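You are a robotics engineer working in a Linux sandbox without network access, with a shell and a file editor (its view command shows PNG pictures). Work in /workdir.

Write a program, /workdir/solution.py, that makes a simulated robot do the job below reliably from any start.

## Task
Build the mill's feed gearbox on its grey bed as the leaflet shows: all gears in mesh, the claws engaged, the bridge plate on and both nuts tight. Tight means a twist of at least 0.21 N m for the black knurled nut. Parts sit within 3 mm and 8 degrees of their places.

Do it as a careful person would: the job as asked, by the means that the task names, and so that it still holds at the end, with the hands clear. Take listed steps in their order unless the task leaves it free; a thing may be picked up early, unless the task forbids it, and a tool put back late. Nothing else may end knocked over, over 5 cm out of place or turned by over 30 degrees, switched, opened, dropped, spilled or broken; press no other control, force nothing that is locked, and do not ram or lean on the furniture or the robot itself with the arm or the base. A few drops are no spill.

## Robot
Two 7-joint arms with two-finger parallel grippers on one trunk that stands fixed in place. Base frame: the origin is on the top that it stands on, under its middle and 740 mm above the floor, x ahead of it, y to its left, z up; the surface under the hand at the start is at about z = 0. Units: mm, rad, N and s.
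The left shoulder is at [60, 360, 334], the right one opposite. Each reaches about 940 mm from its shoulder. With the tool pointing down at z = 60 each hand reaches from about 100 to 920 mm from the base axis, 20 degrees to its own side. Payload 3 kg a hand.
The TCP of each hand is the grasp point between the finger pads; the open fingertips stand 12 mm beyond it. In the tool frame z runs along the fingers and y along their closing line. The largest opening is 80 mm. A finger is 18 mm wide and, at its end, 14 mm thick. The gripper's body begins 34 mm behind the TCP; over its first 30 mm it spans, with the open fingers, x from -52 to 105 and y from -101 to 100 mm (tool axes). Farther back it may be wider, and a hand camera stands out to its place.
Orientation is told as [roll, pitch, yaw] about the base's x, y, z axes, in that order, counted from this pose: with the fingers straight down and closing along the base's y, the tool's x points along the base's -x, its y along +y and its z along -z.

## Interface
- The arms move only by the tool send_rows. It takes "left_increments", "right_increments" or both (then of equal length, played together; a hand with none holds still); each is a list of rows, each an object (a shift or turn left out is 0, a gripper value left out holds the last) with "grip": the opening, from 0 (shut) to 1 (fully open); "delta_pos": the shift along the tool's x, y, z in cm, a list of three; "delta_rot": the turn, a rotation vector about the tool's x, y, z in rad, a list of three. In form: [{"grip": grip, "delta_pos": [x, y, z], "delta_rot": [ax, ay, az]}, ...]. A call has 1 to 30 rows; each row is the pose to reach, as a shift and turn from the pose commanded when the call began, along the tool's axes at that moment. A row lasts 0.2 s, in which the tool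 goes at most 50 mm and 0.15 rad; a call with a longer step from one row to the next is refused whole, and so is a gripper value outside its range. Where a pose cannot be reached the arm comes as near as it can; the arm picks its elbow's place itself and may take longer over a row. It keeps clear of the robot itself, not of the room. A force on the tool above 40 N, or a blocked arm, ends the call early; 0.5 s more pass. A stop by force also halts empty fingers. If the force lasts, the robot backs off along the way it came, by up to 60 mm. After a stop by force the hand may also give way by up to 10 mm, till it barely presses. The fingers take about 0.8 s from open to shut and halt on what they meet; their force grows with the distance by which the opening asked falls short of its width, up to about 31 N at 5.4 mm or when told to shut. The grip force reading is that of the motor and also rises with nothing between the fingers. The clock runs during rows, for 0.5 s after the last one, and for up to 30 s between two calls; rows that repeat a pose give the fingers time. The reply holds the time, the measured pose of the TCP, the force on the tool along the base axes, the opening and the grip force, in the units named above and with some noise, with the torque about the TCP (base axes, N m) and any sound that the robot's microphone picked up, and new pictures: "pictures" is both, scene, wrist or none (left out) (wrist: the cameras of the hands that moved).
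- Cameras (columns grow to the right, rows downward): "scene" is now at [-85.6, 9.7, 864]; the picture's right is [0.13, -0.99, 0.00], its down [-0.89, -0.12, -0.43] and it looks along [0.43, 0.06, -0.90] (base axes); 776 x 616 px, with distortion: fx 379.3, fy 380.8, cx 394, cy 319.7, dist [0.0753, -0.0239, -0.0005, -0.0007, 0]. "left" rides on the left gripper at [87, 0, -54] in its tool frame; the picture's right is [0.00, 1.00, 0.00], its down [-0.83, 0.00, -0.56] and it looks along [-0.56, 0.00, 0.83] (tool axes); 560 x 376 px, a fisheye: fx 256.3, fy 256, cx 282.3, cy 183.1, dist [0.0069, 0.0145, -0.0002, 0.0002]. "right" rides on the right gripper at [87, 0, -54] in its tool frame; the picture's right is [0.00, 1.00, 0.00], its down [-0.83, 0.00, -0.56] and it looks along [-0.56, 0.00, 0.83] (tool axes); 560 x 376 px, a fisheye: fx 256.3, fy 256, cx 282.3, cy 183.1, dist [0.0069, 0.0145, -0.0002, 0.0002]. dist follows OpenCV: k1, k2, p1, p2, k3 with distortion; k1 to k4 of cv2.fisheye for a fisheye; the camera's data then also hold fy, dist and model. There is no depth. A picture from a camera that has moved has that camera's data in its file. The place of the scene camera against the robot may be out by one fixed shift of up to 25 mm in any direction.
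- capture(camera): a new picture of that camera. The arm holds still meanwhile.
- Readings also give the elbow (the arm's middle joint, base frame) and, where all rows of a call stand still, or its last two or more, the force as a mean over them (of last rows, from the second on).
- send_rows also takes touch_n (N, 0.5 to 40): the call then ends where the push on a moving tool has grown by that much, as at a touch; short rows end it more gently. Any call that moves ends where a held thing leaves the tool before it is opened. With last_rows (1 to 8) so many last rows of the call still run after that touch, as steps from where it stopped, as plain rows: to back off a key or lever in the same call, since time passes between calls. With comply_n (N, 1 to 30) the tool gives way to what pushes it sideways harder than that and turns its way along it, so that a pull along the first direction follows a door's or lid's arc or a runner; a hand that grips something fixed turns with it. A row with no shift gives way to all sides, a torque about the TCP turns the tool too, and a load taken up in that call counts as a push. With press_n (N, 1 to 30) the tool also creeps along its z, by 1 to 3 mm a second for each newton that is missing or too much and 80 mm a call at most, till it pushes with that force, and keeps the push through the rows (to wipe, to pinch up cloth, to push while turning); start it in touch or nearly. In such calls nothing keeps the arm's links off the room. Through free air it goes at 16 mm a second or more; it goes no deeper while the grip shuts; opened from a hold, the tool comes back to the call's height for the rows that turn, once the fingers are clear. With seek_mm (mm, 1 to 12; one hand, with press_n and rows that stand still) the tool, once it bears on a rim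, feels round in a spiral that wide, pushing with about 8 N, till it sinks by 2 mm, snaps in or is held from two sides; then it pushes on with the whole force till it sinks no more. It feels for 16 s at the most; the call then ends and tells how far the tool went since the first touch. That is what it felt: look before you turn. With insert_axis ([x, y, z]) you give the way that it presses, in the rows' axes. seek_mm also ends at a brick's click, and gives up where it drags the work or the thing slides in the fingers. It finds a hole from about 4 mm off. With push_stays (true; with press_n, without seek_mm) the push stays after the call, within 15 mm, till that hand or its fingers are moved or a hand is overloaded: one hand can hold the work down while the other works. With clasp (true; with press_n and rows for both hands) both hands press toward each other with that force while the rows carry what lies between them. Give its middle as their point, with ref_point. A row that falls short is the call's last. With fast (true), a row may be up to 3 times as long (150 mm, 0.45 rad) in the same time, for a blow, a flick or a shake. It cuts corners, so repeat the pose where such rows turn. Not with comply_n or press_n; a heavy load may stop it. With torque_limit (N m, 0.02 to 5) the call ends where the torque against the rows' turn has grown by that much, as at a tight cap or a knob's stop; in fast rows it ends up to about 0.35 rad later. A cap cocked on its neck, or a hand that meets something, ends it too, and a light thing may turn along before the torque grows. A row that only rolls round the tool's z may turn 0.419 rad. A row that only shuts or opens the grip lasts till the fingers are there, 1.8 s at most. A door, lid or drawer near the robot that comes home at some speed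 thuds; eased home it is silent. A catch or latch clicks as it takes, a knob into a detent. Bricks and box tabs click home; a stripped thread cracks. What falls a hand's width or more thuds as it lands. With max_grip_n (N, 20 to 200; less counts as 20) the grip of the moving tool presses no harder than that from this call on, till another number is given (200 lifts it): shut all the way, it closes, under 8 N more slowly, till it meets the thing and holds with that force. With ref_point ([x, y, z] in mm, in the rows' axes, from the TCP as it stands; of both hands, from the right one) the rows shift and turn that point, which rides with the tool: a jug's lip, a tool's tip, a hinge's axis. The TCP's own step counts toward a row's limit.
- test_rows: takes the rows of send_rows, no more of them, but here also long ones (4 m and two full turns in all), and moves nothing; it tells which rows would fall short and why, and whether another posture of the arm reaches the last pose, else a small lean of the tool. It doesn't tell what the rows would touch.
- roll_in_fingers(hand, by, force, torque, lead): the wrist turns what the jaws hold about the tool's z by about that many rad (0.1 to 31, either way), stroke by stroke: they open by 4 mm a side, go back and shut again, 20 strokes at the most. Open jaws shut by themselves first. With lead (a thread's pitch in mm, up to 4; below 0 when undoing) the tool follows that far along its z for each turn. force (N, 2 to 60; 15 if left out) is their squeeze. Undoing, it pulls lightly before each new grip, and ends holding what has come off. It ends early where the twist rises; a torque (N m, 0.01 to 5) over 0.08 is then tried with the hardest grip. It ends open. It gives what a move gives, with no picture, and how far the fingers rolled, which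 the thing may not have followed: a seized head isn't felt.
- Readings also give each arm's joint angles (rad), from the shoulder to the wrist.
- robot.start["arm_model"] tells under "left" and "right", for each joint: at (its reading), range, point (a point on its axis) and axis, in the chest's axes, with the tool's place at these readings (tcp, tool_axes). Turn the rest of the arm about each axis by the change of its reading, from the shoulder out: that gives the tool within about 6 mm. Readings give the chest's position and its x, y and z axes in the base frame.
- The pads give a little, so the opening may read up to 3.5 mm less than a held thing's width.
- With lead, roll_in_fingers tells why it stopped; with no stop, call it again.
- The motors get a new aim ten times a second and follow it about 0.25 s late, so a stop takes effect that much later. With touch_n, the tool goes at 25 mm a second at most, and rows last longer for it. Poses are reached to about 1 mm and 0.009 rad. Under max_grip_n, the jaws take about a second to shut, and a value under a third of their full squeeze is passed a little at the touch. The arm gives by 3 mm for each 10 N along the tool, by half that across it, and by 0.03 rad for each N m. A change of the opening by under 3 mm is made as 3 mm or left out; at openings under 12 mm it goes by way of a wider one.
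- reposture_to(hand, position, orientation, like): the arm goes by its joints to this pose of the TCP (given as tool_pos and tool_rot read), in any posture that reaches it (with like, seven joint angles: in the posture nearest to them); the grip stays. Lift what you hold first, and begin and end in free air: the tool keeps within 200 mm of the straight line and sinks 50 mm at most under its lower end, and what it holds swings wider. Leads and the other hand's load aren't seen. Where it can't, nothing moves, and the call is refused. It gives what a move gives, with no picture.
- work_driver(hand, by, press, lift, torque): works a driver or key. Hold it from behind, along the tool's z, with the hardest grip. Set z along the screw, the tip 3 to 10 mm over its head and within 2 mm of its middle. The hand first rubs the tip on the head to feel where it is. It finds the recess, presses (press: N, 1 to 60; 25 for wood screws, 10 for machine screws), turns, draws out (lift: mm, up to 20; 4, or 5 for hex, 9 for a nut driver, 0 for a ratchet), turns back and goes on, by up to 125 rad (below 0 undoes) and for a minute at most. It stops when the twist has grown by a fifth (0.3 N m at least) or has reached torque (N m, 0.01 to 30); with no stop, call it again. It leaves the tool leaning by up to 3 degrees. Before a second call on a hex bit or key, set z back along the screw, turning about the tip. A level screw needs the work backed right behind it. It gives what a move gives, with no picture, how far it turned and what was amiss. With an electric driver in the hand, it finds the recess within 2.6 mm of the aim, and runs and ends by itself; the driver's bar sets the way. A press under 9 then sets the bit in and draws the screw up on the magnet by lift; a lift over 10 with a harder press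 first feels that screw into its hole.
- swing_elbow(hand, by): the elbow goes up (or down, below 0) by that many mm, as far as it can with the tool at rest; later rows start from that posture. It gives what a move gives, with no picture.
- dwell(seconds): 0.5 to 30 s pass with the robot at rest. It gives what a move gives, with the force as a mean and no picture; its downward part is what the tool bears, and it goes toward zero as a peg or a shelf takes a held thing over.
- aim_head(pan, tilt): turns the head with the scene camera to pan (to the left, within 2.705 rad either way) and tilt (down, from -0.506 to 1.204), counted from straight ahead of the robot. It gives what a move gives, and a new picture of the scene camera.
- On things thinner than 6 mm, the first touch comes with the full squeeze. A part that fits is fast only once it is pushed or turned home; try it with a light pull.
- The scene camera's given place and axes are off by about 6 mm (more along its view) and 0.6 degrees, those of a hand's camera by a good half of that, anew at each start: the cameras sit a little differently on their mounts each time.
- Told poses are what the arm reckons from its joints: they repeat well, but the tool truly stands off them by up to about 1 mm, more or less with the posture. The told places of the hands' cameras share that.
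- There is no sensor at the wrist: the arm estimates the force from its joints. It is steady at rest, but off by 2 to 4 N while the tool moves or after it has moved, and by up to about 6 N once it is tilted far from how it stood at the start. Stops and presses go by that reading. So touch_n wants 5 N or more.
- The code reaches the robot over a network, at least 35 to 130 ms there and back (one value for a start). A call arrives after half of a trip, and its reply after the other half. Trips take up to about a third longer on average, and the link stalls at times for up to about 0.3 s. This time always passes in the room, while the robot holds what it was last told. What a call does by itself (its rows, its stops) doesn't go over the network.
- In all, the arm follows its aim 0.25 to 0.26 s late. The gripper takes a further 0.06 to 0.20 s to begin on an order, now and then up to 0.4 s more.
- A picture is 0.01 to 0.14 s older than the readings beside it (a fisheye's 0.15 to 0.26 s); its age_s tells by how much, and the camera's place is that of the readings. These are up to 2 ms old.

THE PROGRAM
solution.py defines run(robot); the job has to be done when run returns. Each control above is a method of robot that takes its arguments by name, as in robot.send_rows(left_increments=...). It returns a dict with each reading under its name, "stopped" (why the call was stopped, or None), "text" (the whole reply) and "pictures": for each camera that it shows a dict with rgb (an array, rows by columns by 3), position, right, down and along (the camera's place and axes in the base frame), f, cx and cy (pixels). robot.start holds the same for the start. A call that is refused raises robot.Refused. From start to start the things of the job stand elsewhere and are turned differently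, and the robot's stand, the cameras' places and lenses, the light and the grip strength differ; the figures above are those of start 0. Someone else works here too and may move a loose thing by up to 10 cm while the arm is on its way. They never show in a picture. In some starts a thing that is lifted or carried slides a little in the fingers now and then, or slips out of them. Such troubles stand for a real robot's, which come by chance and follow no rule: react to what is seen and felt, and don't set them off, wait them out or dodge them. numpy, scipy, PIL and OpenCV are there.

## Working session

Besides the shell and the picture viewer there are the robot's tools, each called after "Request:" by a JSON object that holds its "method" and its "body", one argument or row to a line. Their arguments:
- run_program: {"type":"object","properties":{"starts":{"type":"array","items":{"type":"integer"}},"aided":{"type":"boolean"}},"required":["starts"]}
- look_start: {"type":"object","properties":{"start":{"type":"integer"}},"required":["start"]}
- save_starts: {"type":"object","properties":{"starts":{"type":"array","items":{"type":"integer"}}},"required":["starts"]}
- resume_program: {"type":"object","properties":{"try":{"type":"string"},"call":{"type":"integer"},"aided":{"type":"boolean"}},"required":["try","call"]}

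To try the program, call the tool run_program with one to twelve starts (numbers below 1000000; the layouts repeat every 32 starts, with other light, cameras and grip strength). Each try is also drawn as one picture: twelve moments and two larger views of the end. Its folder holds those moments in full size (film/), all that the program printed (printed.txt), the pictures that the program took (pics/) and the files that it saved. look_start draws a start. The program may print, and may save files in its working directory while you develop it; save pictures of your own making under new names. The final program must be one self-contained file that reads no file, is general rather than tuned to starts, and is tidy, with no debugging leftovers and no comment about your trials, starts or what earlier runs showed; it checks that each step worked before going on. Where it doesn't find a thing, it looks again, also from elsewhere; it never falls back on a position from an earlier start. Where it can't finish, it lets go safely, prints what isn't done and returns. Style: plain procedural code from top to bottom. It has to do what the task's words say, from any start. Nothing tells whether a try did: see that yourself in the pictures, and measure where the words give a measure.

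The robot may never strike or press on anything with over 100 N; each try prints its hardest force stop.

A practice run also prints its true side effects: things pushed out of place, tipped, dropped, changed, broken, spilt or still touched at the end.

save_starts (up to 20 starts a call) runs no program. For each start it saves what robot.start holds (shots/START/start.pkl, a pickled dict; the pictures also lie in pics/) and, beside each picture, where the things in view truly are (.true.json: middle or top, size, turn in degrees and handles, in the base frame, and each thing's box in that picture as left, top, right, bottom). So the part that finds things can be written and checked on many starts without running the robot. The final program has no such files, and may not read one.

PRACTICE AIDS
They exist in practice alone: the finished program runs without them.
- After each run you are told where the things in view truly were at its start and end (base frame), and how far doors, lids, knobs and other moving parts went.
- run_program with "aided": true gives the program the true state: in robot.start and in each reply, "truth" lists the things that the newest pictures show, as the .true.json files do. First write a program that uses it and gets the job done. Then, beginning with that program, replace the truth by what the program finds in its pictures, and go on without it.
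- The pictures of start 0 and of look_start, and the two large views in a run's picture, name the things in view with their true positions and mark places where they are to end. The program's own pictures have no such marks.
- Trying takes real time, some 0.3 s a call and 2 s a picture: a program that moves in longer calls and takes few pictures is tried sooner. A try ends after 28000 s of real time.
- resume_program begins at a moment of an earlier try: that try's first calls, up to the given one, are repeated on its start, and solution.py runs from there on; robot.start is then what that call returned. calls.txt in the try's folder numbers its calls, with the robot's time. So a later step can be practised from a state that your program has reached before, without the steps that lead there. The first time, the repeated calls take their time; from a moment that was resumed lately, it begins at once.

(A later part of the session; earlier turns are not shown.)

```bash
cd /workdir; cat src/b_arm.py src/f_plan.py
```

```text
# ---------------------------------------------------------------- the arms

def call(name, **arguments):
    reply = getattr(S['robot'], name)(**arguments)
    if 'left_tool_pos' in reply:
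        S['reading'] = reply
    if reply.get('stopped') and ('touch_n' not in arguments or 'passed its limit' in reply['stopped']): log('   STOP', name, reply['stopped'][:150], [pose(h)[0] for h in HANDS])  #DBG
    if 'sound' in reply.get('text', ''): log('   SOUND', reply['text'][reply['text'].find('sound'):][:80])  #DBG
    return reply


def pose(hand):
    reading = S['reading']
    axes = Rotation.from_euler('xyz', reading[hand + '_tool_rot']).as_matrix() @ DOWNWARD
    return np.array(reading[hand + '_tool_pos']), axes


def opening(hand):
    return S['reading'][hand + '_gripper_width']


def shoulder(hand):
    return np.array(S['model'][hand]['point'][0]) + S['chest']


def around_shoulder(hand, inward, distance, z, tilt=0.):
    """The pose at that angle (toward the other arm) and distance from a shoulder, with the camera on the near side."""
    angle = SIDE[hand] * inward
    return at_height(shoulder(hand) + distance * heading(angle), z), tool_axes(angle, tilt)


def posture(hand, pos, axes):
    """The easiest joint angles for a pose and how strained they are, or None where there are none.
    They are sought over the last joint's range and both ways of the wrist. The left arm mirrors the right."""
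    mirror = np.array([1., SIDE[hand], 1.])
    tool_x, tool_y, tool_z = (axes * np.outer(mirror, mirror)).T
    q7 = np.tile(np.arange(-3.4, 1.85, .1), 2)[:, None]
    crank = np.sin(q7) * tool_y - np.cos(q7) * tool_x
    wrist = (pos - shoulder(hand)) * mirror - HAND_LENGTH * tool_z - WRIST_CRANK * crank

    bends = np.linspace(3.1, .5, 60)
    along = FOREARM + UPPER_ARM * np.cos(bends) + ELBOW_CRANK * np.sin(bends)
    across = ELBOW_CRANK * (np.cos(bends) - 1) - UPPER_ARM * np.sin(bends)
    span = np.sqrt(dot(wrist, wrist))
    q4, along, across = (np.interp(span, np.hypot(along, across), table) for table in (bends, along, across))

    ratio = along / np.hypot(dot(wrist, crank), dot(wrist, tool_z))
    way = np.repeat([-1, 1], len(q7) // 2)[:, None]
    q6 = wrap(np.arctan2(dot(wrist, crank), dot(wrist, tool_z)) + way * np.arccos(np.minimum(ratio, 1)))
    forearm = np.cos(q6) * tool_z + np.sin(q6) * crank
    fore_x = (wrist - along * forearm) / across
    upper, upper_x = np.cos(q4) * forearm - np.sin(q4) * fore_x, np.sin(q4) * forearm + np.cos(q4) * fore_x
    wrist_x = np.sin(q6) * tool_z - np.cos(q6) * crank
    q5 = np.arctan2(dot(wrist_x, np.cross(forearm, fore_x)), dot(wrist_x, fore_x))
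    lean = np.where(dot(upper * (1, 1, 0), wrist) < 0, -1, 1)
    q1 = np.arctan2(lean * upper[:, 1:2], lean * upper[:, :1])
    q2 = lean * np.arccos(np.clip(upper[:, 2:], -1, 1))
    hinge = heading(q1[:, 0] + np.pi / 2)
    q3 = np.arctan2(dot(upper_x, hinge), dot(upper_x, np.cross(hinge, upper)))

    joints = np.hstack([q1, q2, q3, q4, q5, q6, q7])
    low, high = np.transpose(S['model'][hand]['range'])
    elbow = UPPER_ARM * upper + ELBOW_CRANK * upper_x
    from_mast = np.linalg.norm((shoulder(hand) + elbow * mirror - S['chest'] - MAST)[:, :2], axis=1)
    valid = ((joints > low + .035) & (joints < high - .035)).all(1) & (ratio[:, 0] < 1) & (q4[:, 0] > .62)
    valid &= (elbow[:, 2] > 0) & (from_mast > 110) & (np.abs(q5[:, 0]) < 1.7) & (wrist[:, 2] + shoulder(hand)[2] > 150)
    if not valid.any():
        return None
    twisted = np.abs(q5) * (1.5 + 200 * np.maximum(q4 - 2.9, 0))
    strain = (320 - elbow[:, 2]) / 80 + (twisted + .15 * (q7 + .7) ** 2 + 6 * np.maximum(np.abs(q4 - 1.9) - .9, 0))[:, 0]
    best = np.where(valid, strain, np.inf).argmin()
    return joints[best], strain[best]


def tool_pose(hand, joints):
    model = S['model'][hand]
    pos, axes = np.array(model['tcp']), np.transpose(model['tool_axes'])
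    for point, axis, angle in list(zip(model['point'], model['axis'], joints - model['at']))[::-1]:
        pos, axes = point + turn(axis, angle) @ (pos - point), turn(axis, angle) @ axes
    return pos + S['chest'], axes


def check_hold(hand):
    held = S['held']
    if held and held['hand'] == hand:
        if 'left the tool' in (S['reading']['stopped'] or '') or opening(hand) < held['width'] - 5:
            raise Dropped


def jump(hand, pos, axes):
    """Goes to a pose by the joints, if the way is clear. Tells whether it got there."""
    found = posture(hand, pos, axes)
    if found is None or not way_is_clear(hand, found[0]):
        return False
    try:
        reply = call('reposture_to', hand=hand, position=pos.tolist(), like=found[0].tolist(),
                     orientation=Rotation.from_matrix(axes @ DOWNWARD).as_euler('xyz').tolist())
    except S['robot'].Refused as refusal:
        log('   refused', hand, pose(hand)[0], pos, np.array(S['reading'][hand + '_joint angles']), found[0], refusal)  #DBG
        return False
    arrived = not reply['stopped'] and np.linalg.norm(pose(hand)[0] - pos) < 5
    S['aim'][hand] = (pos, axes) if arrived else pose(hand)
    check_hold(hand)
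    return arrived


def row_to(hand, pos, axes, share=1., pivot=(0., 0., 0.)):
    """The row for that share of the way to a pose, on which a pivot (given in the tool's axes) goes straight."""
    start, start_axes = S['aim'][hand]
    spin = share * turn_vector(start_axes.T @ axes)
    shift = share * (start_axes.T @ (pos + axes @ pivot - start) - pivot) + pivot - cv2.Rodrigues(spin)[0] @ pivot
    return dict(delta_pos=(shift / 10).tolist(), delta_rot=spin.tolist())


def can_reach(hand, *poses):
    """Whether the hand can go straight from one of these poses to the next."""
    text = call('test_rows', **{hand + '_increments': [row_to(hand, *goal) for goal in poses]})['text']
    if 'fall short' in text: log('   test_rows', hand, poses[-1][0], text[text.find('row '):][:110])  #DBG
    return 'fall short' not in text


def has_posture(hand, pos, axes):
    """Whether the robot has any posture for that pose which is clear of its own body."""
    text = call('test_rows', **{hand + '_increments': [row_to(hand, pos, axes)]})['text']
    if 'no clear posture' in text: log('   no posture', hand, pos, '%.2f' % yaw_of(axes))  #DBG
    return 'no clear posture' not in text


def move(hand, pos=None, axes=None, width=None, step=40., rest=0, pivot=(0., 0., 0.), **options):
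    """Goes straight to a pose in steps, sets the opening, and then holds still for some rows. Tells whether it got there."""
    start, start_axes = S['aim'][hand]
    pos = start if pos is None else pos
    axes = start_axes if axes is None else axes
    steps = max(np.linalg.norm(pos - start) / step, np.linalg.norm(turn_vector(start_axes.T @ axes)) / .12)
    count = int(np.clip(np.ceil(steps), 1, 30 - rest))
    rows = [row_to(hand, pos, axes, min(number / count, 1), pivot) for number in range(1, count + rest + 1)]
    if width is not None:
        rows = [dict(row, grip=float(np.clip(width / 80, 0, 1))) for row in rows]
    reply = call('send_rows', **{hand + '_increments': rows}, **options)
    arrived = not reply['stopped'] and np.linalg.norm(pose(hand)[0] - pos) < 4
    S['aim'][hand] = (pos, axes) if arrived and 'press_n' not in options else pose(hand)
    check_hold(hand)
    return arrived


def downward(hand):
    return (S['aim'][hand][1].T @ -UP).tolist()


def set_opening(hand, width):
    move(hand, width=width, rest=3)


def rise(hand, z=APPROACH_HEIGHT):
    pos = S['aim'][hand][0]
    if pos[2] < z - 1:
        move(hand, at_height(pos, z))


def place_of(hand, foot):
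    """Where a foot is that rides with the hand and is given in the tool's axes."""
    pos, axes = pose(hand)
    return pos + axes @ foot


def carry(hand, foot, place, axes=None, **options):
    axes = S['aim'][hand][1] if axes is None else axes
    return move(hand, place - axes @ foot, axes, pivot=foot, **options)


def lower(hand, foot, goal, z, step=2.):
    """Lowers a foot over the goal till it is at z, or touches twice at one height. Returns its height."""
    touched_at = np.inf
    for _ in range(8):
        aim = max(place_of(hand, foot)[2] - 29 * step, z)
        arrived = carry(hand, foot, at_height(goal, aim), step=step, touch_n=8)
        height = place_of(hand, foot)[2]
        if height < z + 3 and (aim == z or not arrived) or not arrived and touched_at < height + 1.5:
            break
        if not arrived:
            touched_at = height
            carry(hand, foot, at_height(goal, height + 2))
    log('   down' if S['held'] else '   felt', place_of(hand, foot) - at_height(goal, 0), (S['reading']['stopped'] or '')[:18], S['reading'][hand + '_wrist_force'])  #DBG
    return height


def look(hand):
    move(hand, rest=1, pictures='wrist')
    keep(hand, S['reading']['pictures'][hand])  #DBG
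    return make_view(hand, S['reading']['pictures'][hand], *pose(hand))


# ---------------------------------------------------------------- keeping clear

def robot_body(hand, margin):
    """Points on the mast, the arms' bases and the other arm's shoulder."""
    mast = at_height(S['chest'], 0.)
    pieces = [(mast, 55., 0., 15.), (mast, 37., 15., 140.), (mast + MAST, 37., 140., 450.),
              (shoulder(OTHER[hand]), 100., 240., 420.)]
    pieces += [(shoulder(arm), *piece) for arm in HANDS for piece in ((88., 0., 140.), (62., 140., 240.))]
    return np.vstack([at_height(centre, 0.) + column(radius + margin, *ends) for centre, radius, *ends in pieces])


def obstacles(hand, skip, steps=()):
    """Points on all that stands about, but for one thing, and on the parts of these steps as they will sit."""
    seated = [dict(kind=kind, place=on_bed(hand, along, seat), yaw=S['bed'][hand][2], lean=0.) for kind, along, seat in steps]
    return np.vstack([S['clutter'], robot_body(hand, 18. if steps else 0.)] + [cloud(thing) for thing in others_than(skip) + seated])


def gaps(points, pos, axes, width, reach=19.):
    """How far each piece of the hand is from the nearest of these points, as far as they are within reach of the hand."""
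    inner = min(width, 80.) / 2
    pieces = np.array([
        [(-9, inner, -10), (9, inner + 14, 12)],        # finger tips
        [(-11, inner, -34), (11, inner + 28, -10)],     # finger roots
        [(-20, 0, -100), (31, 102, -34)],               # body
        [(-31, 0, -100), (31, 50, -52)],                # palm
        [(-53, 0, -100), (-20, 18, -42)],               # plug
        [(31, 0, -100), (106, 18, -42)],                # camera
    ], np.float32)
    local = np.float32((points - pos) @ axes)
    local = local[(np.abs(local + (0, 0, 120)) < np.add((106, 106, 132), reach)).all(1), None]
    local[..., 1] = np.abs(local[..., 1])
    x, y, z = local.transpose(2, 0, 1)
    wrist = np.maximum(np.hypot(x, y) - np.clip(-z / 2 - 3, 47, 64), z + 100)
    return np.hstack([np.maximum(pieces[:, 0] - local, local - pieces[:, 1]).max(2), wrist]).min(0, initial=99.)


def sees_past_mast(place, pos, axes):
    """Whether the bracket on the mast leaves the hand's camera a free line to that place."""
    line = np.linspace(place, pos + axes @ MOUNT[0], 12)[3:] - S['chest']
    return not (np.abs(line[:, :2]) < BRACKET).all(1).any()


def above(pos, axes, z, slant):
    """The point at that height on the line that rises from a pose, with that slant toward the camera's side."""
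    return pos + (z - pos[2]) * (UP + slant * heading(yaw_of(axes)))


def ways_to(hand, points, place, foot, width, tilt, yaws, slant=0.):
    """The poses, as (cost, position, axes), in which the hand can come down among these points till a foot
    (given in the tool's axes) is at that place; the roomiest and easiest first. Where there are few, finer turns are tried."""
    points = points[np.linalg.norm(points[:, :2] - place[:2], axis=1) < 330]
    ways, finer = [], []
    for yaw in yaws:
        axes = tool_axes(yaw, tilt)
        pos = place - axes @ foot
        over = above(pos, axes, APPROACH_HEIGHT, slant)
        low = sees_past_mast(place, pos, axes) and posture(hand, pos, axes)
        high = low and posture(hand, over, axes)
        if high:
            room = np.minimum(gaps(points, pos, axes, width), gaps(points, over, axes, 80.))
            for z in pos[2] + np.array([15., 35., 60.] if slant else []):
                room = np.minimum(room, gaps(points, above(pos, axes, z, slant), axes, width))
            if room.min() > 0:
                ways.append((10 * np.exp(-room / 4).sum() + max(low[1], high[1]) + 4 * abs(tilt), pos, axes))
            if room.min() > -6 and yaws is ALL_YAWS:
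                finer += [yaw + change for change in (-.1, -.05, .05, .1)]
    if finer and len(ways) < 6:
        ways += ways_to(hand, points, place, foot, width, tilt, finer, slant)
    return sorted(ways, key=lambda way: way[0])


# ---------------------------------------------------------------- getting about

def in_the_open(hand, pos, axes):
    """The pose above and ahead of this one that is far enough from the robot's body for a move by the joints."""
    x = pos[0]
    for centre, radius in ((shoulder(OTHER[hand]), 295.), (S['chest'], 240.), (shoulder(hand), 310.)):
        if abs(pos[1] - centre[1]) < radius:
            x = max(x, centre[0] + np.sqrt(radius ** 2 - (pos[1] - centre[1]) ** 2))
    spot = np.array([x, pos[1], max(pos[2], TRAVEL_HEIGHT)])
    return spot, turn(UP, bearing(spot - shoulder(hand)) - bearing(pos - shoulder(hand))) @ axes


def way_is_clear(hand, joints):
    """Whether the hand and its load pass all tall things when the arm goes evenly to these joint angles.
    What is not part of the kit gets a wider berth."""
    held = S['held'] if S['held'] and S['held']['hand'] == hand else dict(thing=None, points=np.zeros((1, 3)))
    path = [tool_pose(hand, between) for between in np.linspace(S['reading'][hand + '_joint angles'], joints, 25)]
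    kit = np.vstack([np.zeros((1, 3))] + [cloud(thing) for thing in others_than(held['thing'])])
    for points, berth in ((kit, 13.), (S['clutter'], 45.)):
        points = points[points[:, 2] > 40]
        tree = KDTree(points)
        room = [min(gaps(points, pos, axes, 80., berth).min(), tree.query(pos + held['points'] @ axes.T, distance_upper_bound=berth)[0].min(), berth)
                for pos, axes in path]
        if min(room) < min(room[0], room[-1]) - 1 - berth / 15:
            log('   way not clear', path[0][0], path[-1][0], np.array(room).round())  #DBG
            return False
    return True


def withdraw(hand):
    rise(hand)
    pos, axes = S['aim'][hand]
    spot, spot_axes = in_the_open(hand, pos, axes)
    if np.linalg.norm(spot - pos) > 1:
        move(hand, spot, spot_axes)


def swing(hand, pos, axes):
    """Takes a hand from wherever it is to a pose in the open. Where it needs room it goes by way of high points
    near the shoulder, if need be in its easiest attitude, and then by way of higher ones."""
    withdraw(hand)
    start, start_axes = S['aim'][hand]
    for z in (280., 400.):
        for point, kept_axes in ((start, start_axes), (start, None), (pos, None), (pos, axes)):
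            if jump(hand, pos, axes):
                return True
            spot, easy_axes = around_shoulder(hand, SIDE[hand] * bearing(point - shoulder(hand)), 420., z)
            if not jump(hand, in_the_open(hand, spot, easy_axes)[0], easy_axes if kept_axes is None else kept_axes):
                rise(hand, z)
    return jump(hand, pos, axes)


def make_way_for(hand):
    if S['working'] != hand:
        roomy = hand == 'right' or (S['bed'] and S['bed'][hand][1] < 150)
        swing(OTHER[hand], *around_shoulder(OTHER[hand], -1.4 if roomy else -.4, 500., 380.))
        S['working'] = hand


def travel(hand, pos, axes, *beyond):
    """Brings a hand to a pose over the bench from which it can go straight on to the poses beyond,
    with the other arm out of the way. Tells whether it got there."""
    spot, spot_axes = in_the_open(hand, pos, axes)
    if posture(hand, spot, spot_axes) is None:
        return False
    make_way_for(hand)
    if not swing(hand, spot, spot_axes):
        return False
    if np.allclose(spot, pos) and not beyond:
        return True
    return can_reach(hand, (pos, axes), *beyond) and move(hand, pos, axes)


def come_over(hand, ways, slant=0.):
    """Brings the hand over its goal in the first of these ways that the robot can go down in. Tells whether it did."""
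    tried = []
    for _, pos, axes in ways:
        make_way_for(hand)
        if len(tried) < 4 and all(abs(wrap(yaw_of(axes) - yaw)) > .12 for yaw in tried) and has_posture(hand, pos, axes):
            tried.append(yaw_of(axes))
            if travel(hand, above(pos, axes, APPROACH_HEIGHT, slant), axes, (pos, axes)):
                return True
    return False
```

```bash
cd /workdir; grep -n "nut" runs/066_start204/log.txt | cut -c1-200 | head -60; tail -80 runs/066_start204/log.txt | cut -c1-200
```

```text
18:stock nut [176.   59.8   0. ] 0.76 err 1.0
19:stock nut [432.  483.8   0. ] 0.59 err 1.2
314:('nut', 100.0, 78.0) right (0.0, 0.0, 0.0, 43.0, 0, 0.0, 0.0) [176.   59.8   0. ] lean 0.00 cost 3.6 True t 1229.1
315:   fit nut [176.   59.2   0. ] moved [ 0.  -0.6  0. ] 0.00 score 0.84 truth 1.3
344:   put down nut [240.03  -2.14   0.  ] yaw 0.00 lean 0.00 cost 0.7 z 0.0
345:('nut', 100.0, 78.0) right (0.2, 0.0, 0.0, 43.0, -4, 0.0, 0.0) [240.03  -2.14   0.  ] lean 0.00 cost 5.2 True t 1264.1
346:   fit nut [239.93  -2.34   0.  ] moved [-0.1 -0.2  0. ] 0.00 score 0.81 truth 0.3
367:   put down nut [400.39 217.43   0.  ] yaw 0.00 lean 0.00 cost 3.1 z 0.0
368:('nut', 100.0, 78.0) right (0.2, 0.0, 0.0, 43.0, -4, 0.0, 0.0) [400.39 217.43   0.  ] lean 0.00 cost 6.8 True t 1309.0
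369:   fit nut [399.79 217.23   0.  ] moved [-0.6 -0.2  0. ] 0.00 score 0.77 truth 0.3
391:   put down nut [399.89 218.1    0.  ] yaw 0.00 lean 0.00 cost 3.1 z 0.0
392:('nut', 100.0, 78.0) right (0.2, 0.0, 0.0, 43.0, -4, 0.0, 0.0) [399.89 218.1    0.  ] lean 0.00 cost 6.8 True t 1351.2
393:   fit nut [399.89 217.9    0.  ] moved [ 0.  -0.2  0. ] 0.00 score 0.76 truth 0.2
415:   put down nut [400.06 217.6    0.  ] yaw 0.00 lean 0.00 cost 3.1 z 0.0
416:('nut', 100.0, 78.0) right (0.2, 0.0, 0.0, 43.0, -4, 0.0, 0.0) [400.06 217.6    0.  ] lean 0.00 cost 6.8 True t 1393.5
417:   fit nut [400.46 217.7    0.  ] moved [0.4 0.1 0. ] 0.00 score 0.75 truth 0.8
439:   put down nut [399.69 217.14   0.  ] yaw 0.00 lean 0.00 cost 3.1 z 0.0
440:('nut', 100.0, 78.0) right (0.2, 0.0, 0.0, 43.0, -4, 0.0, 0.0) [399.69 217.14   0.  ] lean 0.00 cost 6.8 True t 1436.2
441:   fit nut [400.09 217.14   0.  ] moved [0.4 0.  0. ] 0.00 score 0.76 truth 0.2
462:   put down nut [400.19 217.5    0.  ] yaw 0.00 lean 0.00 cost 3.1 z 0.0
463:('nut', 100.0, 78.0) right (0.2, 0.0, 0.0, 43.0, -4, 0.0, 0.0) [400.19 217.5    0.  ] lean 0.00 cost 6.8 True t 1476.1
464:   fit nut [399.89 217.3    0.  ] moved [-0.3 -0.2  0. ] 0.00 score 0.76 truth 0.7
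486:   put down nut [400.25 217.96   0.  ] yaw 0.00 lean 0.00 cost 3.1 z 0.0
487:('nut', 100.0, 78.0) right (0.2, 0.0, 0.0, 43.0, -4, 0.0, 0.0) [400.25 217.96   0.  ] lean 0.00 cost 6.8 True t 1518.3
488:   fit nut [400.35 217.26   0.  ] moved [ 0.1 -0.7  0. ] 0.00 score 0.77 truth 0.4
509:   put down nut [400.15 218.04   0.  ] yaw 0.00 lean 0.00 cost 3.1 z 0.0
510:('nut', 100.0, 78.0) right (0.2, 0.0, 0.0, 43.0, -4, 0.0, 0.0) [400.15 218.04   0.  ] lean 0.00 cost 6.8 True t 1565.5
511:   fit nut [399.65 217.84   0.  ] moved [-0.5 -0.2  0. ] 0.00 score 0.74 truth 0.4
533:   put down nut [400.29 217.75   0.  ] yaw 0.00 lean 0.00 cost 3.1 z 0.0
534:('nut', 100.0, 78.0) right (0.2, 0.0, 0.0, 43.0, -4, 0.0, 0.0) [400.29 217.75   0.  ] lean 0.00 cost 6.8 True t 1608.8
535:   fit nut [400.09 217.55   0.  ] moved [-0.2 -0.2  0. ] 0.00 score 0.76 truth 0.6
556:   put down nut [399.48 217.94   0.  ] yaw 0.00 lean 0.00 cost 3.1 z 0.0
557:('nut', 100.0, 78.0) right (0.2, 0.0, 0.0, 43.0, -4, 0.0, 0.0) [399.48 217.94   0.  ] lean 0.00 cost 6.8 True t 1651.4
558:   fit nut [399.28 217.84   0.  ] moved [-0.2 -0.1  0. ] 0.00 score 0.77 truth 0.3
579:   put down nut [400.22 218.2    0.  ] yaw 0.00 lean 0.00 cost 3.1 z 0.0
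580:('nut', 100.0, 78.0) right (0.2, 0.0, 0.0, 43.0, -4, 0.0, 0.0) [400.22 218.2    0.  ] lean 0.00 cost 6.8 True t 1694.7
581:   fit nut [400.32 218.1    0.  ] moved [ 0.1 -0.1  0. ] 0.00 score 0.76 truth 0.3
602:   put down nut [400.36 217.84   0.  ] yaw 0.00 lean 0.00 cost 3.1 z 0.0
603:('nut', 100.0, 78.0) right (0.2, 0.0, 0.0, 43.0, -4, 0.0, 0.0) [400.36 217.84   0.  ] lean 0.00 cost 6.8 True t 1735.0
604:   fit nut [400.66 217.64   0.  ] moved [ 0.3 -0.2  0. ] 0.00 score 0.76 truth 0.8
626:DROPPED nut [329.46 316.53 130.  ] 1763.6 stopped (right hand): the held thing left the tool; the commanded pose is now the measured one
635:   CANDIDATE nut [329.46 316.53   0.  ] 1.02 [324.46 316.33   8.5 ] lean 0.00 yaw 0.00 truly [([325.0, 317.0, 9.0], 0)]
636:('nut', 100.0, 78.0) left (0.35, 0.0, 0.0, 43.0, -7, 0.0, 0.0) [432.  483.8   0. ] lean 0.00 cost 12.2 True t 1784.4
638:   fit nut [431.9 484.8   0. ] moved [-0.1  1.   0. ] 0.00 score 0.73 truth 0.2
713:('nut', -115.0, 78.0) left (-0.35, 0.0, 0.0, 43.0, -4, 0.0, 0.0) [324.46 316.33   0.  ] lean 0.00 cost 13.8 True t 2292.4
715:   fit nut [325.56 316.23   0.  ] moved [ 1.1 -0.1  0. ] 0.00 score 0.78 truth 1.0
   test_rows right [266.59 357.65 114.55] row 2, 3 (row 2: the arm would meet the other arm; short by 0.0 mm and 0.122 rad; no clear posture reaches the
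   test_rows right [266.59 357.65 114.55] row 2 (row 2: the arm would meet the other arm; short by 0.0 mm and 0.122 rad; no clear posture reaches the la
   test_rows right [266.59 357.65 114.55] row 2 (row 2: the arm would meet the other arm; short by 0.0 mm and 0.209 rad; no clear posture reaches the la
   test_rows right [266.59 357.65 115.36] row 2 (row 2: the arm would meet the other arm; short by 0.0 mm and 0.122 rad; no clear posture reaches the la
   test_rows right [266.59 357.65 115.36] row 4, 5, 6 (row 4: the arm would meet the other arm; short by 0.0 mm and 0.175 rad; another posture of the ar
   test_rows right [266.59 357.65 115.36] row 4, 5 (row 4: the arm would meet the other arm; short by 0.0 mm and 0.175 rad; another posture of the arm r
   test_rows right [266.59 357.65 115.36] row 4 (row 4: the arm would meet the other arm; short by 0.0 mm and 0.175 rad; another posture of the arm reac
   run down right 0.35 sweep 1.00 from 84.5 t 1867.4
   stroke 1.00 [266.3 357.6 103.6]  [0.8, 0.5, 1.7] [-0.02, 0.29, 0.01] 22.7
   stroke 1.00 [265.3 358.7 103.4]  [1.5, 3.1, 0.4] [0.1, 0.31, 0.14] 23.7
   stroke 1.09 [266.4 357.5 103.1]  [1.2, 2.1, -0.1] [-0.15, 0.07, 0.04] 22.9
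   stroke 1.10 [266.3 357.6 103.1]  [2.0, 1.1, 0.4] [0.07, 0.27, 0.08] 23.1
   stroke 1.10 [266.4 357.6 102.8]  [2.7, -0.2, -0.4] [0.08, 0.27, -0.05] 23.4
   stroke 1.10 [266.4 357.6 102.5]  [0.9, -0.3, 1.0] [0.09, 0.18, 0.12] 23.0
   stroke 1.10 [266.7 357.1 102.7]  [1.4, -0.1, -0.9] [-0.07, 0.06, 0.14] 23.6
   stroke 1.11 [266.5 357.5 102.4]  [-2.0, -2.1, 0.8] [0.02, 0.21, 0.06] 23.9
   stroke 1.10 [266.6 357.4 102.3]  [-0.8, 0.5, 0.2] [-0.02, 0.21, 0.08] 22.6
   stroke 1.11 [267.2 356.7 102. ]  [2.0, 1.4, 0.1] [-0.19, 0.21, 0.01] 22.9
   stroke 1.11 [267.  357.1 101.8]  [1.7, 0.2, 0.9] [-0.09, 0.31, 0.05] 23.2
   stroke 1.12 [267.1 357.  102.1]  [1.7, 0.9, -0.6] [0.1, 0.23, 0.03] 23.1
   stroke 1.12 [267.1 356.8 101.2]  [1.8, 1.5, -0.7] [-0.17, 0.2, 0.21] 23.2
   stroke 1.12 [266.9 357.3 101.4]  [-2.0, -0.4, 0.2] [-0.04, 0.17, 0.06] 22.9
   stroke 1.11 [267.  357.1 101.3]  [1.8, 2.5, 0.0] [-0.06, 0.25, 0.01] 23.2
   stroke 1.12 [267.4 356.6 100.7]  [1.2, 0.6, -0.7] [-0.08, 0.04, 0.03] 23.1
   stroke 1.12 [267.3 356.8 100.6]  [-0.6, 0.0, 0.0] [-0.17, 0.13, 0.05] 23.1
   stroke 1.13 [267.1 356.8 100.6]  [-1.3, -0.6, 1.7] [-0.06, 0.2, 0.03] 23.1
   stroke 1.13 [267.5 356.3 100.8]  [-1.1, -0.7, 0.6] [-0.08, 0.08, 0.08] 22.8
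   stroke 1.13 [267.5 356.6 100.9]  [0.5, -0.7, 0.5] [-0.15, 0.4, 0.17] 23.1
   stroke 1.13 [267.4 356.5 100.7]  [-0.9, 1.1, 2.9] [0.03, 0.06, 0.14] 23.4
   stroke 1.13 [267.2 356.6 100.2]  [-1.6, -1.3, 0.5] [0.04, 0.17, 0.09] 23.3
   stroke 1.13 [267.1 356.5  99.4]  [-3.3, -2.5, 0.1] [0.15, 0.01, -0.01] 22.9
   stroke 1.13 [267.4 356.5  99.9]  [-1.1, -0.3, 0.3] [-0.17, 0.4, 0.1] 23.4
   stroke 1.13 [266.8 357.2  99.5]  [-0.6, 1.9, -0.7] [0.11, 0.36, 0.1] 23.0
   stroke 1.13 [267.5 356.6  99.1]  [-1.4, -1.1, -0.6] [-0.01, 0.21, 0.16] 22.7
   stroke 1.12 [267.3 356.4  99. ]  [-2.0, 0.2, -0.8] [-0.09, -0.01, 0.04] 23.3
   stroke 1.13 [267.2 356.4  99.1]  [-1.1, -0.3, 0.6] [-0.07, 0.03, 0.3] 23.2
   stroke 1.14 [267.5 356.3  98.6]  [-0.3, -0.2, 0.6] [-0.09, 0.2, 0.02] 23.0
   tighten 0 grip 23.3 torque [-0.03  0.03  0.08] [ 0.07 -0.02 -0.03  0.02  0.08  0.03  0.03  0.03 -0.07  0.11  0.07]
   tighten 0 grip 23.0 torque [-0.09  0.03  0.1 ] [-0.09  0.06  0.01 -0.07  0.03  0.06  0.09 -0.11  0.01  0.1   0.14]
   tighten 0 grip 23.0 torque [-0.06 -0.02  0.02] [-0.01 -0.03  0.02 -0.02 -0.06 -0.01 -0.12 -0.05 -0.03 -0.01  0.15]
   tighten 0 grip 23.5 torque [-0.06  0.03  0.15] [-0.19 -0.06  0.04  0.15 -0.01  0.03 -0.03  0.17 -0.04  0.06  0.1 ]
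   tighten 0 grip 23.7 torque [-0.05  0.01  0.12] [-0.08  0.01 -0.01 -0.05  0.    0.23  0.06  0.1   0.12  0.    0.08]
   tighten 0 grip 22.8 torque [0.   0.07 0.1 ] [-0.06  0.17  0.06  0.07  0.09  0.06  0.08  0.07  0.1   0.    0.04]
   tighten 0 grip 23.2 torque [-0.08  0.    0.06] [-0.02 -0.05 -0.23  0.02  0.06 -0.07  0.   -0.08  0.    0.    0.11]
   tighten 0 grip 23.1 torque [-0.06  0.04  0.08] [ 0.04 -0.03  0.07 -0.01  0.04  0.   -0.06 -0.08  0.07  0.08  0.12]
   tighten 0 grip 22.6 torque [-0.09  0.    0.1 ] [ 0.   -0.09  0.06 -0.07  0.   -0.18 -0.06  0.09  0.02  0.12  0.1 ]
   tighten 1 grip 22.9 torque [-0.05  0.16  0.26] [-0.06  0.    0.23  0.22  0.26  0.16  0.06  0.01 -0.05  0.16  0.32]
   tighten 1 grip 23.0 torque [-0.02  0.13  0.2 ] [ 0.15 -0.02  0.03 -0.06  0.2   0.18  0.2   0.13  0.12  0.    0.47]
   tighten 2 grip 22.9 torque [-0.08  0.1   0.28] [ 0.25  0.1   0.01 -0.08  0.08  0.38  0.28  0.19 -0.1   0.08  0.28]
   turned to 75.4 4 True
SAVE step15 t 2292.4
('nut', -115.0, 78.0) left (-0.35, 0.0, 0.0, 43.0, -4, 0.0, 0.0) [324.46 316.33   0.  ] lean 0.00 cost 13.8 True t 2292.4
   way not clear [355.67 354.71 193.46] [ 520.5  -554.81  379.58] [45. 45. 45. 45. 45. 37. 34. 26. 20. 17. 13.  5.  5.  1. -1.  8.  5. 19. 24. 33. 45. 45. 45. 45. 45.]
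   fit nut [325.56 316.23   0.  ] moved [ 1.1 -0.1  0. ] 0.00 score 0.78 truth 1.0
      try lean 0.00 yaw 0.00 floor 0 [325.56 316.23   8.5 ] filled 0.43 [0.78] [0.44] spread 0.0 => 0.87
      try lean 1.57 yaw 2.62 floor 0 [335.56 315.23  14.6 ] filled 0.36 [0.5] [0.27] spread 0.0 => 0.57
      try lean 3.14 yaw 0.00 floor 0 [319.76 317.03   8.5 ] filled 0.42 [0.47] [0.21] spread 0.0 => 0.52
      try lean 1.57 yaw 5.76 floor 0 [325.16 317.53  14.6 ] filled 0.36 [0.53] [0.19] spread 0.0 => 0.50
   grip left width 28.6 [-0.66  0.17  0.24]
   down [ 0.13  0.43 85.42] stopped in row 6 ( [1.0, 2.8, -1.7]
   stroke 3.01 [260.2 135.6 100.8]  [-0.9, 2.9, 0.7] [0.2, -0.16, 0.09] 23.2
   pull True [0.1 0.  0. ] [0.3, 1.5, -1.4]
   run down left 0.0 sweep 3.00 from 84.5 t 2359.2
   stroke 3.00 [266.4 142.8 100.8]  [-2.7, -0.4, -1.6] [0.15, 0.0, 0.03] 23.0
   stroke 3.01 [266.5 142.8 100.1]  [-4.3, -0.2, -0.7] [0.1, -0.1, 0.06] 23.3
   stroke 3.00 [266.9 142.8  99.9]  [-0.2, 0.4, -0.2] [-0.04, -0.02, 0.05] 22.5
   stroke 3.01 [266.2 142.7  99. ]  [-3.7, -0.9, 0.6] [-0.04, -0.08, -0.01] 22.9
   stroke 3.00 [266.4 142.8  98.8]  [-3.1, -0.1, -0.8] [0.25, -0.03, 0.01] 23.2
   stroke 3.00 [266.4 142.8  98.1]  [0.2, 1.3, -0.4] [0.01, -0.13, -0.09] 23.3
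   stroke 3.01 [266.6 142.8  97. ]  [-2.3, -1.9, -1.6] [0.13, 0.07, -0.01] 22.8
   stroke 3.00 [266.2 142.8  96.3]  [-3.9, 0.1, -0.1] [0.06, -0.15, 0.05] 22.9
   stroke 3.00 [266.5 142.8  96.6]  [0.6, 0.9, -1.3] [0.24, -0.19, 0.1] 22.5
   stroke 3.00 [266.2 142.6  95.2]  [-2.8, -1.6, -0.3] [-0.07, 0.06, 0.21] 23.3
   stroke 3.00 [266.3 142.8  95.1]  [-3.1, -2.6, 0.4] [0.07, 0.07, 0.1] 22.7
   tighten 0 grip 22.8 torque [-0.03  0.11  0.23] [-0.06  0.23  0.05 -0.06  0.12  0.05  0.2  -0.04  0.16  0.01  0.    0.04  0.04  0.15  0.07  0.15  0.07  0.15  0.    0.13  0.14  0.11  0.12 -0.04  0.19
   tighten 6 grip 23.5 torque [0.06 0.23 0.39] [ 0.24  0.02  0.16 -0.11  0.18  0.37  0.33  0.21  0.26  0.27  0.    0.44  0.24  0.27  0.23  0.14  0.09  0.48  0.19  0.32  0.09  0.12  0.16  0.35  0.33  0
   turned to 76.7 6 True
SAVE step16 t 2597.4
   last look [(array([267.51, 143.1 ,  78.  ]), 0.8191319704055786), (array([267.81, 143.7 ,  78.  ]), 0.8678241968154907), (array([266.91, 143.5 ,  78.  ]), 0.7042547464370728)]
   last look [(array([267.7, 356.7,  78. ]), 0.7705073356628418), (array([267.7, 357.6,  78. ]), 0.826418936252594), (array([268.4, 354.3,  78. ]), 0.034000251442193985)]
```

```bash
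cd /workdir; cat src/c_see.py src/d_fit.py; sed -n 318,345p src/g_steps.py
```

```text
# ---------------------------------------------------------------- pictures

def make_view(hand, picture, pos, axes):
    """A hand camera's picture, with its colours told against those of the green mat."""
    logs = np.log(cv2.GaussianBlur(picture['rgb'].astype(np.float32), (0, 0), .7) + 4)
    smooth = cv2.GaussianBlur(logs, (0, 0), 2)
    green = (2 * smooth[..., 1] - smooth[..., 0] - smooth[..., 2] > .28) & (smooth[..., 1] > 3.3)
    green[:, :40] = green[:, -40:] = green[310:] = False
    if green.sum() > 8000 or hand not in S['mat']:
        S['mat'][hand] = np.median(smooth[green] if green.any() else smooth.reshape(-1, 3), 0)
    logs -= S['mat'][hand]
    colours = np.dstack([logs.mean(2), logs[..., 0] - logs[..., 1], logs[..., 2] - logs[..., 1]])
    view = dict(hand=hand, pos=pos, axes=axes, colours=colours, dist=np.array(picture['dist']),
                focal=np.array([picture['f'], picture['fy']]), centre=np.array([picture['cx'], picture['cy']]))
    view['open'] = open_pixels(view)
    return view


def camera_place(view):
    pos, axes = S['mount'][view['hand']]
    return view['pos'] + view['axes'] @ pos, view['axes'] @ axes


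def project(view, points):
    pos, axes = camera_place(view)
    seen = (points - pos) @ axes
    off = np.hypot(seen[..., 0], seen[..., 1]) + 1e-9
    angle = np.arctan2(off, seen[..., 2])
    bent = angle * np.polyval(np.r_[view['dist'][::-1], 1.], angle ** 2)
    return seen[..., :2] * (bent / off)[..., None] * view['focal'] + view['centre']


def open_pixels(view):
    """The part of the picture that is inside the lens and not hidden by the hand."""
    mask = np.zeros(view['colours'].shape[:2], np.float32)
    cv2.circle(mask, np.int32(view['centre']), 275, 1, -1)
    mask[:2] = mask[308:] = 0
    inner = S['reading'][view['hand'] + '_gripper_width'] / 2
    for side in (-1, 1):
        corners = np.array([(x, side * y, z) for x in (-14, 14)
                            for y, z in ((inner - 4, 16), (inner + 18, 16), (inner + 31, -20), (inner - 4, -34))])
        outline = cv2.convexHull(np.int32(project(view, view['pos'] + corners @ view['axes'].T)))
        cv2.fillConvexPoly(mask, outline, 0)
    return mask


def sample(image, pixels):
    flat = np.float32(pixels).reshape(-1, pixels.shape[-2], 2)
    values = cv2.remap(image, flat[..., 0], flat[..., 1], cv2.INTER_LINEAR)
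    return values.reshape(pixels.shape[:-1] + image.shape[2:])


def likeness(view, colour):
    middle, spread = COLOURS[colour]
    return np.exp(-.5 * (((view['colours'] - np.float32(middle)) / np.float32(spread)) ** 2).sum(2))


def shows(view, point, radius):
    return sample(view['open'], project(view, point + radius * RING)).mean() > .9


# ---------------------------------------------------------------- finding things by their colour

def mosaic(views, colour, grid, z):
    """How much the level z looks like that colour, mostly as the nearest views show it."""
    total, weight = np.zeros((2,) + grid.shape[:2], np.float32)
    points = grid + z * UP
    for view in views:
        pixels = project(view, points)
        distance = np.linalg.norm(points - camera_place(view)[0], axis=2)
        share = np.float32(sample(view['open'], pixels) * (400 / np.maximum(distance, 300)) ** 6)
        total += share * sample(likeness(view, colour), pixels)
        weight += share
    return total / (weight + .01)


def mean_over(image, mask):
    return cv2.filter2D(image, -1, np.float32(mask) / max(mask.sum(), 1), borderType=cv2.BORDER_CONSTANT)


def round_scores(views, kind, grid):
    """For each place, how much a standing part of that kind seems to be there."""
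    part, cell = THINGS[kind], grid[1, 0, 0] - grid[0, 0, 0]
    inner, outer, z = part['face']
    reach = cell * np.ceil((outer + 12) / cell)
    radius = np.linalg.norm(floor_grid((0, 0), reach, reach, cell), axis=2)
    top = mosaic(views, part['colour'], grid, z)
    score = mean_over(top, (radius >= inner) & (radius <= outer))
    score -= .8 * mean_over(top, (radius > outer + 5) & (radius < outer + 11))
    score -= .4 * mean_over(top, radius < min(inner, 8.5) - 2)
    return score


def long_scores(views, kind, grid, yaws):
    """For each place, how much a flat thing of that kind seems to be there, and how it is turned."""
    size, cell = np.array(THINGS[kind]['size']), grid[1, 0, 0] - grid[0, 0, 0]
    reach = cell * np.ceil((size[0] / 2 + 20) / cell)
    around = floor_grid((0, 0), reach, reach, cell)
    top = mosaic(views, THINGS[kind]['colour'], grid, size[2])
    scores = []
    for yaw in yaws:
        out = np.abs(around @ turn(UP, yaw))[..., :2] - size[:2] / 2
        beside, beyond = (out[..., 0] < 0) & (abs(out[..., 1] - 6) < 4), (out[..., 1] < 0) & (abs(out[..., 0] - 6) < 4)
        scores.append(mean_over(top, out.max(2) < 0) - .5 * mean_over(top, beside) - .3 * mean_over(top, beyond))
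    return np.max(scores, 0), np.array(yaws)[np.argmax(scores, 0)]


def peaks(score, grid, count, spacing=20.):
    """The best places of a score map, as (score, place, index)."""
    score, found = score.copy(), []
    for _ in range(count):
        index = np.unravel_index(score.argmax(), score.shape)
        found.append((float(score[index]), grid[index].copy(), index))
        score[np.linalg.norm(grid - grid[index], axis=2) < spacing] = -9
    return found


# ---------------------------------------------------------------- measuring things by their edges

def best_place(score, centre, directions, reach, steps=(1., .3, .1)):
    """Searches along these directions, from coarse to fine, for the place with the highest score."""
    for step in steps:
        count = np.ceil(reach / step)
        offsets = np.stack(np.meshgrid(*[np.arange(-count, count + 1) * step] * len(directions)), -1)
        places = centre + offsets.reshape(-1, len(directions)) @ np.array(directions)
        scores = score(places)
        centre, reach = places[scores.argmax()], step
    return centre, float(scores.max())


def change_between(view, before, after):
    """The change of colour from one set of pixels to another, zero where they are hidden."""
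    change = sample(view['colours'], after) - sample(view['colours'], before)
    return change * (sample(view['open'], before) * sample(view['open'], after) > .99)[..., None]


def edge_strength(view, before, after):
    return np.tanh(np.linalg.norm(change_between(view, before, after) * np.float32([1., 1.5, 1.5]), axis=-1) / .3)


def find_hole(view, near, radius, reach):
    """The middle of a dark round hole in a level face, and its contrast."""
    pixel_size = np.linalg.norm(near - camera_place(view)[0]) / view['focal'][0]
    for margin in (.4 * radius, pixel_size):
        def darkness(places):
            inside, outside = (project(view, places[:, None] + r * RING) for r in (radius - margin, radius + margin))
            return change_between(view, inside, outside)[..., 0].mean(1)
        near, contrast = best_place(darkness, near, LEVEL, reach)
        reach = 1.
    return near, contrast


def outline(thing, eye):
    """Points on those edges of a round thing that show from the eye, counted from its foot, and the edges' directions."""
    shape, axes = THINGS[thing['kind']], axes_of(thing)
    eye = (eye - thing['place']) @ axes
    points = [radius * RING + z * UP for radius, z in shape['rims']]
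    directions = [np.cross(UP, RING)] * len(points)
    for radius, bottom, top in shape['body']:
        heights = np.arange(bottom + 3, top - 2, 3.)[:, None] * UP
        for side in (-1, 1):
            points.append(heights + radius * heading(bearing(eye) + side * np.arccos(radius / max(np.hypot(*eye[:2]), radius))))
            directions.append(np.tile(UP, (len(heights), 1)))
    points, directions = np.vstack(points), np.vstack(directions)
    rays = points[:, None] + np.arange(2., 60., 1.5)[:, None] * eye / np.linalg.norm(eye)
    off_axis, along = np.hypot(rays[..., 0], rays[..., 1]), rays[..., 2]
    hidden = np.any([(off_axis < radius - .5) & (along > bottom + .5) & (along < top - 1) for radius, bottom, top in shape['body']], (0, 2))
    return points[~hidden] @ axes.T, directions[~hidden] @ axes.T


def fit_edges(views, thing, directions, reach):
    """The place, within reach along these directions, at which a round thing's edges show best, and how well."""
    outlines = []
    for view in views:
        points, along = outline(thing, camera_place(view)[0])
        along = project(view, thing['place'] + points + along) - project(view, thing['place'] + points)
        outlines.append((view, points, along[:, ::-1] * (1, -1) / (np.linalg.norm(along, axis=1, keepdims=True) + 1e-9)))

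    def sharpness(places):
        scores = []
        for view, points, across in outlines:
            pixels = project(view, places[:, None] + points)
            scores.append(edge_strength(view, pixels - across, pixels + across).mean(1))
        return np.min(scores, 0)
    return best_place(sharpness, thing['place'], directions, reach)


def fit_plate(view, plate):
    """Measures the plate's place, and which way round it lies, by its holes. Tells whether enough of them showed."""
    holes = [(along - BED_MIDDLE, HOLE_RADIUS) for along in AXLE_PLACES] + [(along - BED_MIDDLE, 4.3) for along in STUD_PLACES]
    top = plate['place'] + height_of('plate') * UP
    for yaw in (plate['yaw'], plate['yaw'] + np.pi):
        found = [(along, *find_hole(view, top + along * heading(yaw), radius, 6.)) for along, radius in holes]
        found = [(along, *place) for along, place, contrast in found if contrast > .3]
        if len(found) >= 3:
            alongs, places = np.array(found)[:, :1], np.array(found)[:, 1:]
            line = heading(bearing(((alongs - alongs.mean()) * places).sum(0)))
            middles = places - alongs * line
            log('   plate holes', alongs.ravel(), np.ptp(middles, axis=0))  #DBG
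            if np.ptp(middles, axis=0).max() < 2.5:
                plate.update(place=at_height(np.median(middles, 0), plate['place'][2]), yaw=bearing(line))
                return True
    return False


        if tries == 4:
            break
    raise Stuck('no free place to put the %s down' % thing['kind'])


# ---------------------------------------------------------------- setting in

def entry_height(step):
    kind, along, _ = step
    return BED_TOP if kind == 'axle' else STUD_TOP if kind == 'plate' or along in STUD_PLACES else AXLE_TOP


def feel_for_hole(hand):
    """Feels round in a spiral till the held part sinks. Returns where its foot then is."""
    move(hand, rest=4, press_n=9, seek_mm=4, insert_axis=downward(hand))
    log('   SEEK', place_of(hand, S['held']['foot']), S['reading']['t'], S['reading']['stopped'])  #DBG
    return place_of(hand, S['held']['foot'])


def can_turn(hand, points, step, grip, angle):
    """Whether the hand, in that grip on a step's part, has room and postures to turn so far about the upright."""
    for between in np.linspace(0., angle, int(abs(angle) / .13) + 2)[1:]:
        axes = turn(UP, between) @ S['aim'][hand][1]
        pos = on_bed(hand, *step[1:]) - axes @ grip['foot']
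        if not posture(hand, pos, axes) or gaps(points, pos, axes, grip['width'] + RELEASE_ROOM).min() <= 0:
            return False
    return True
```

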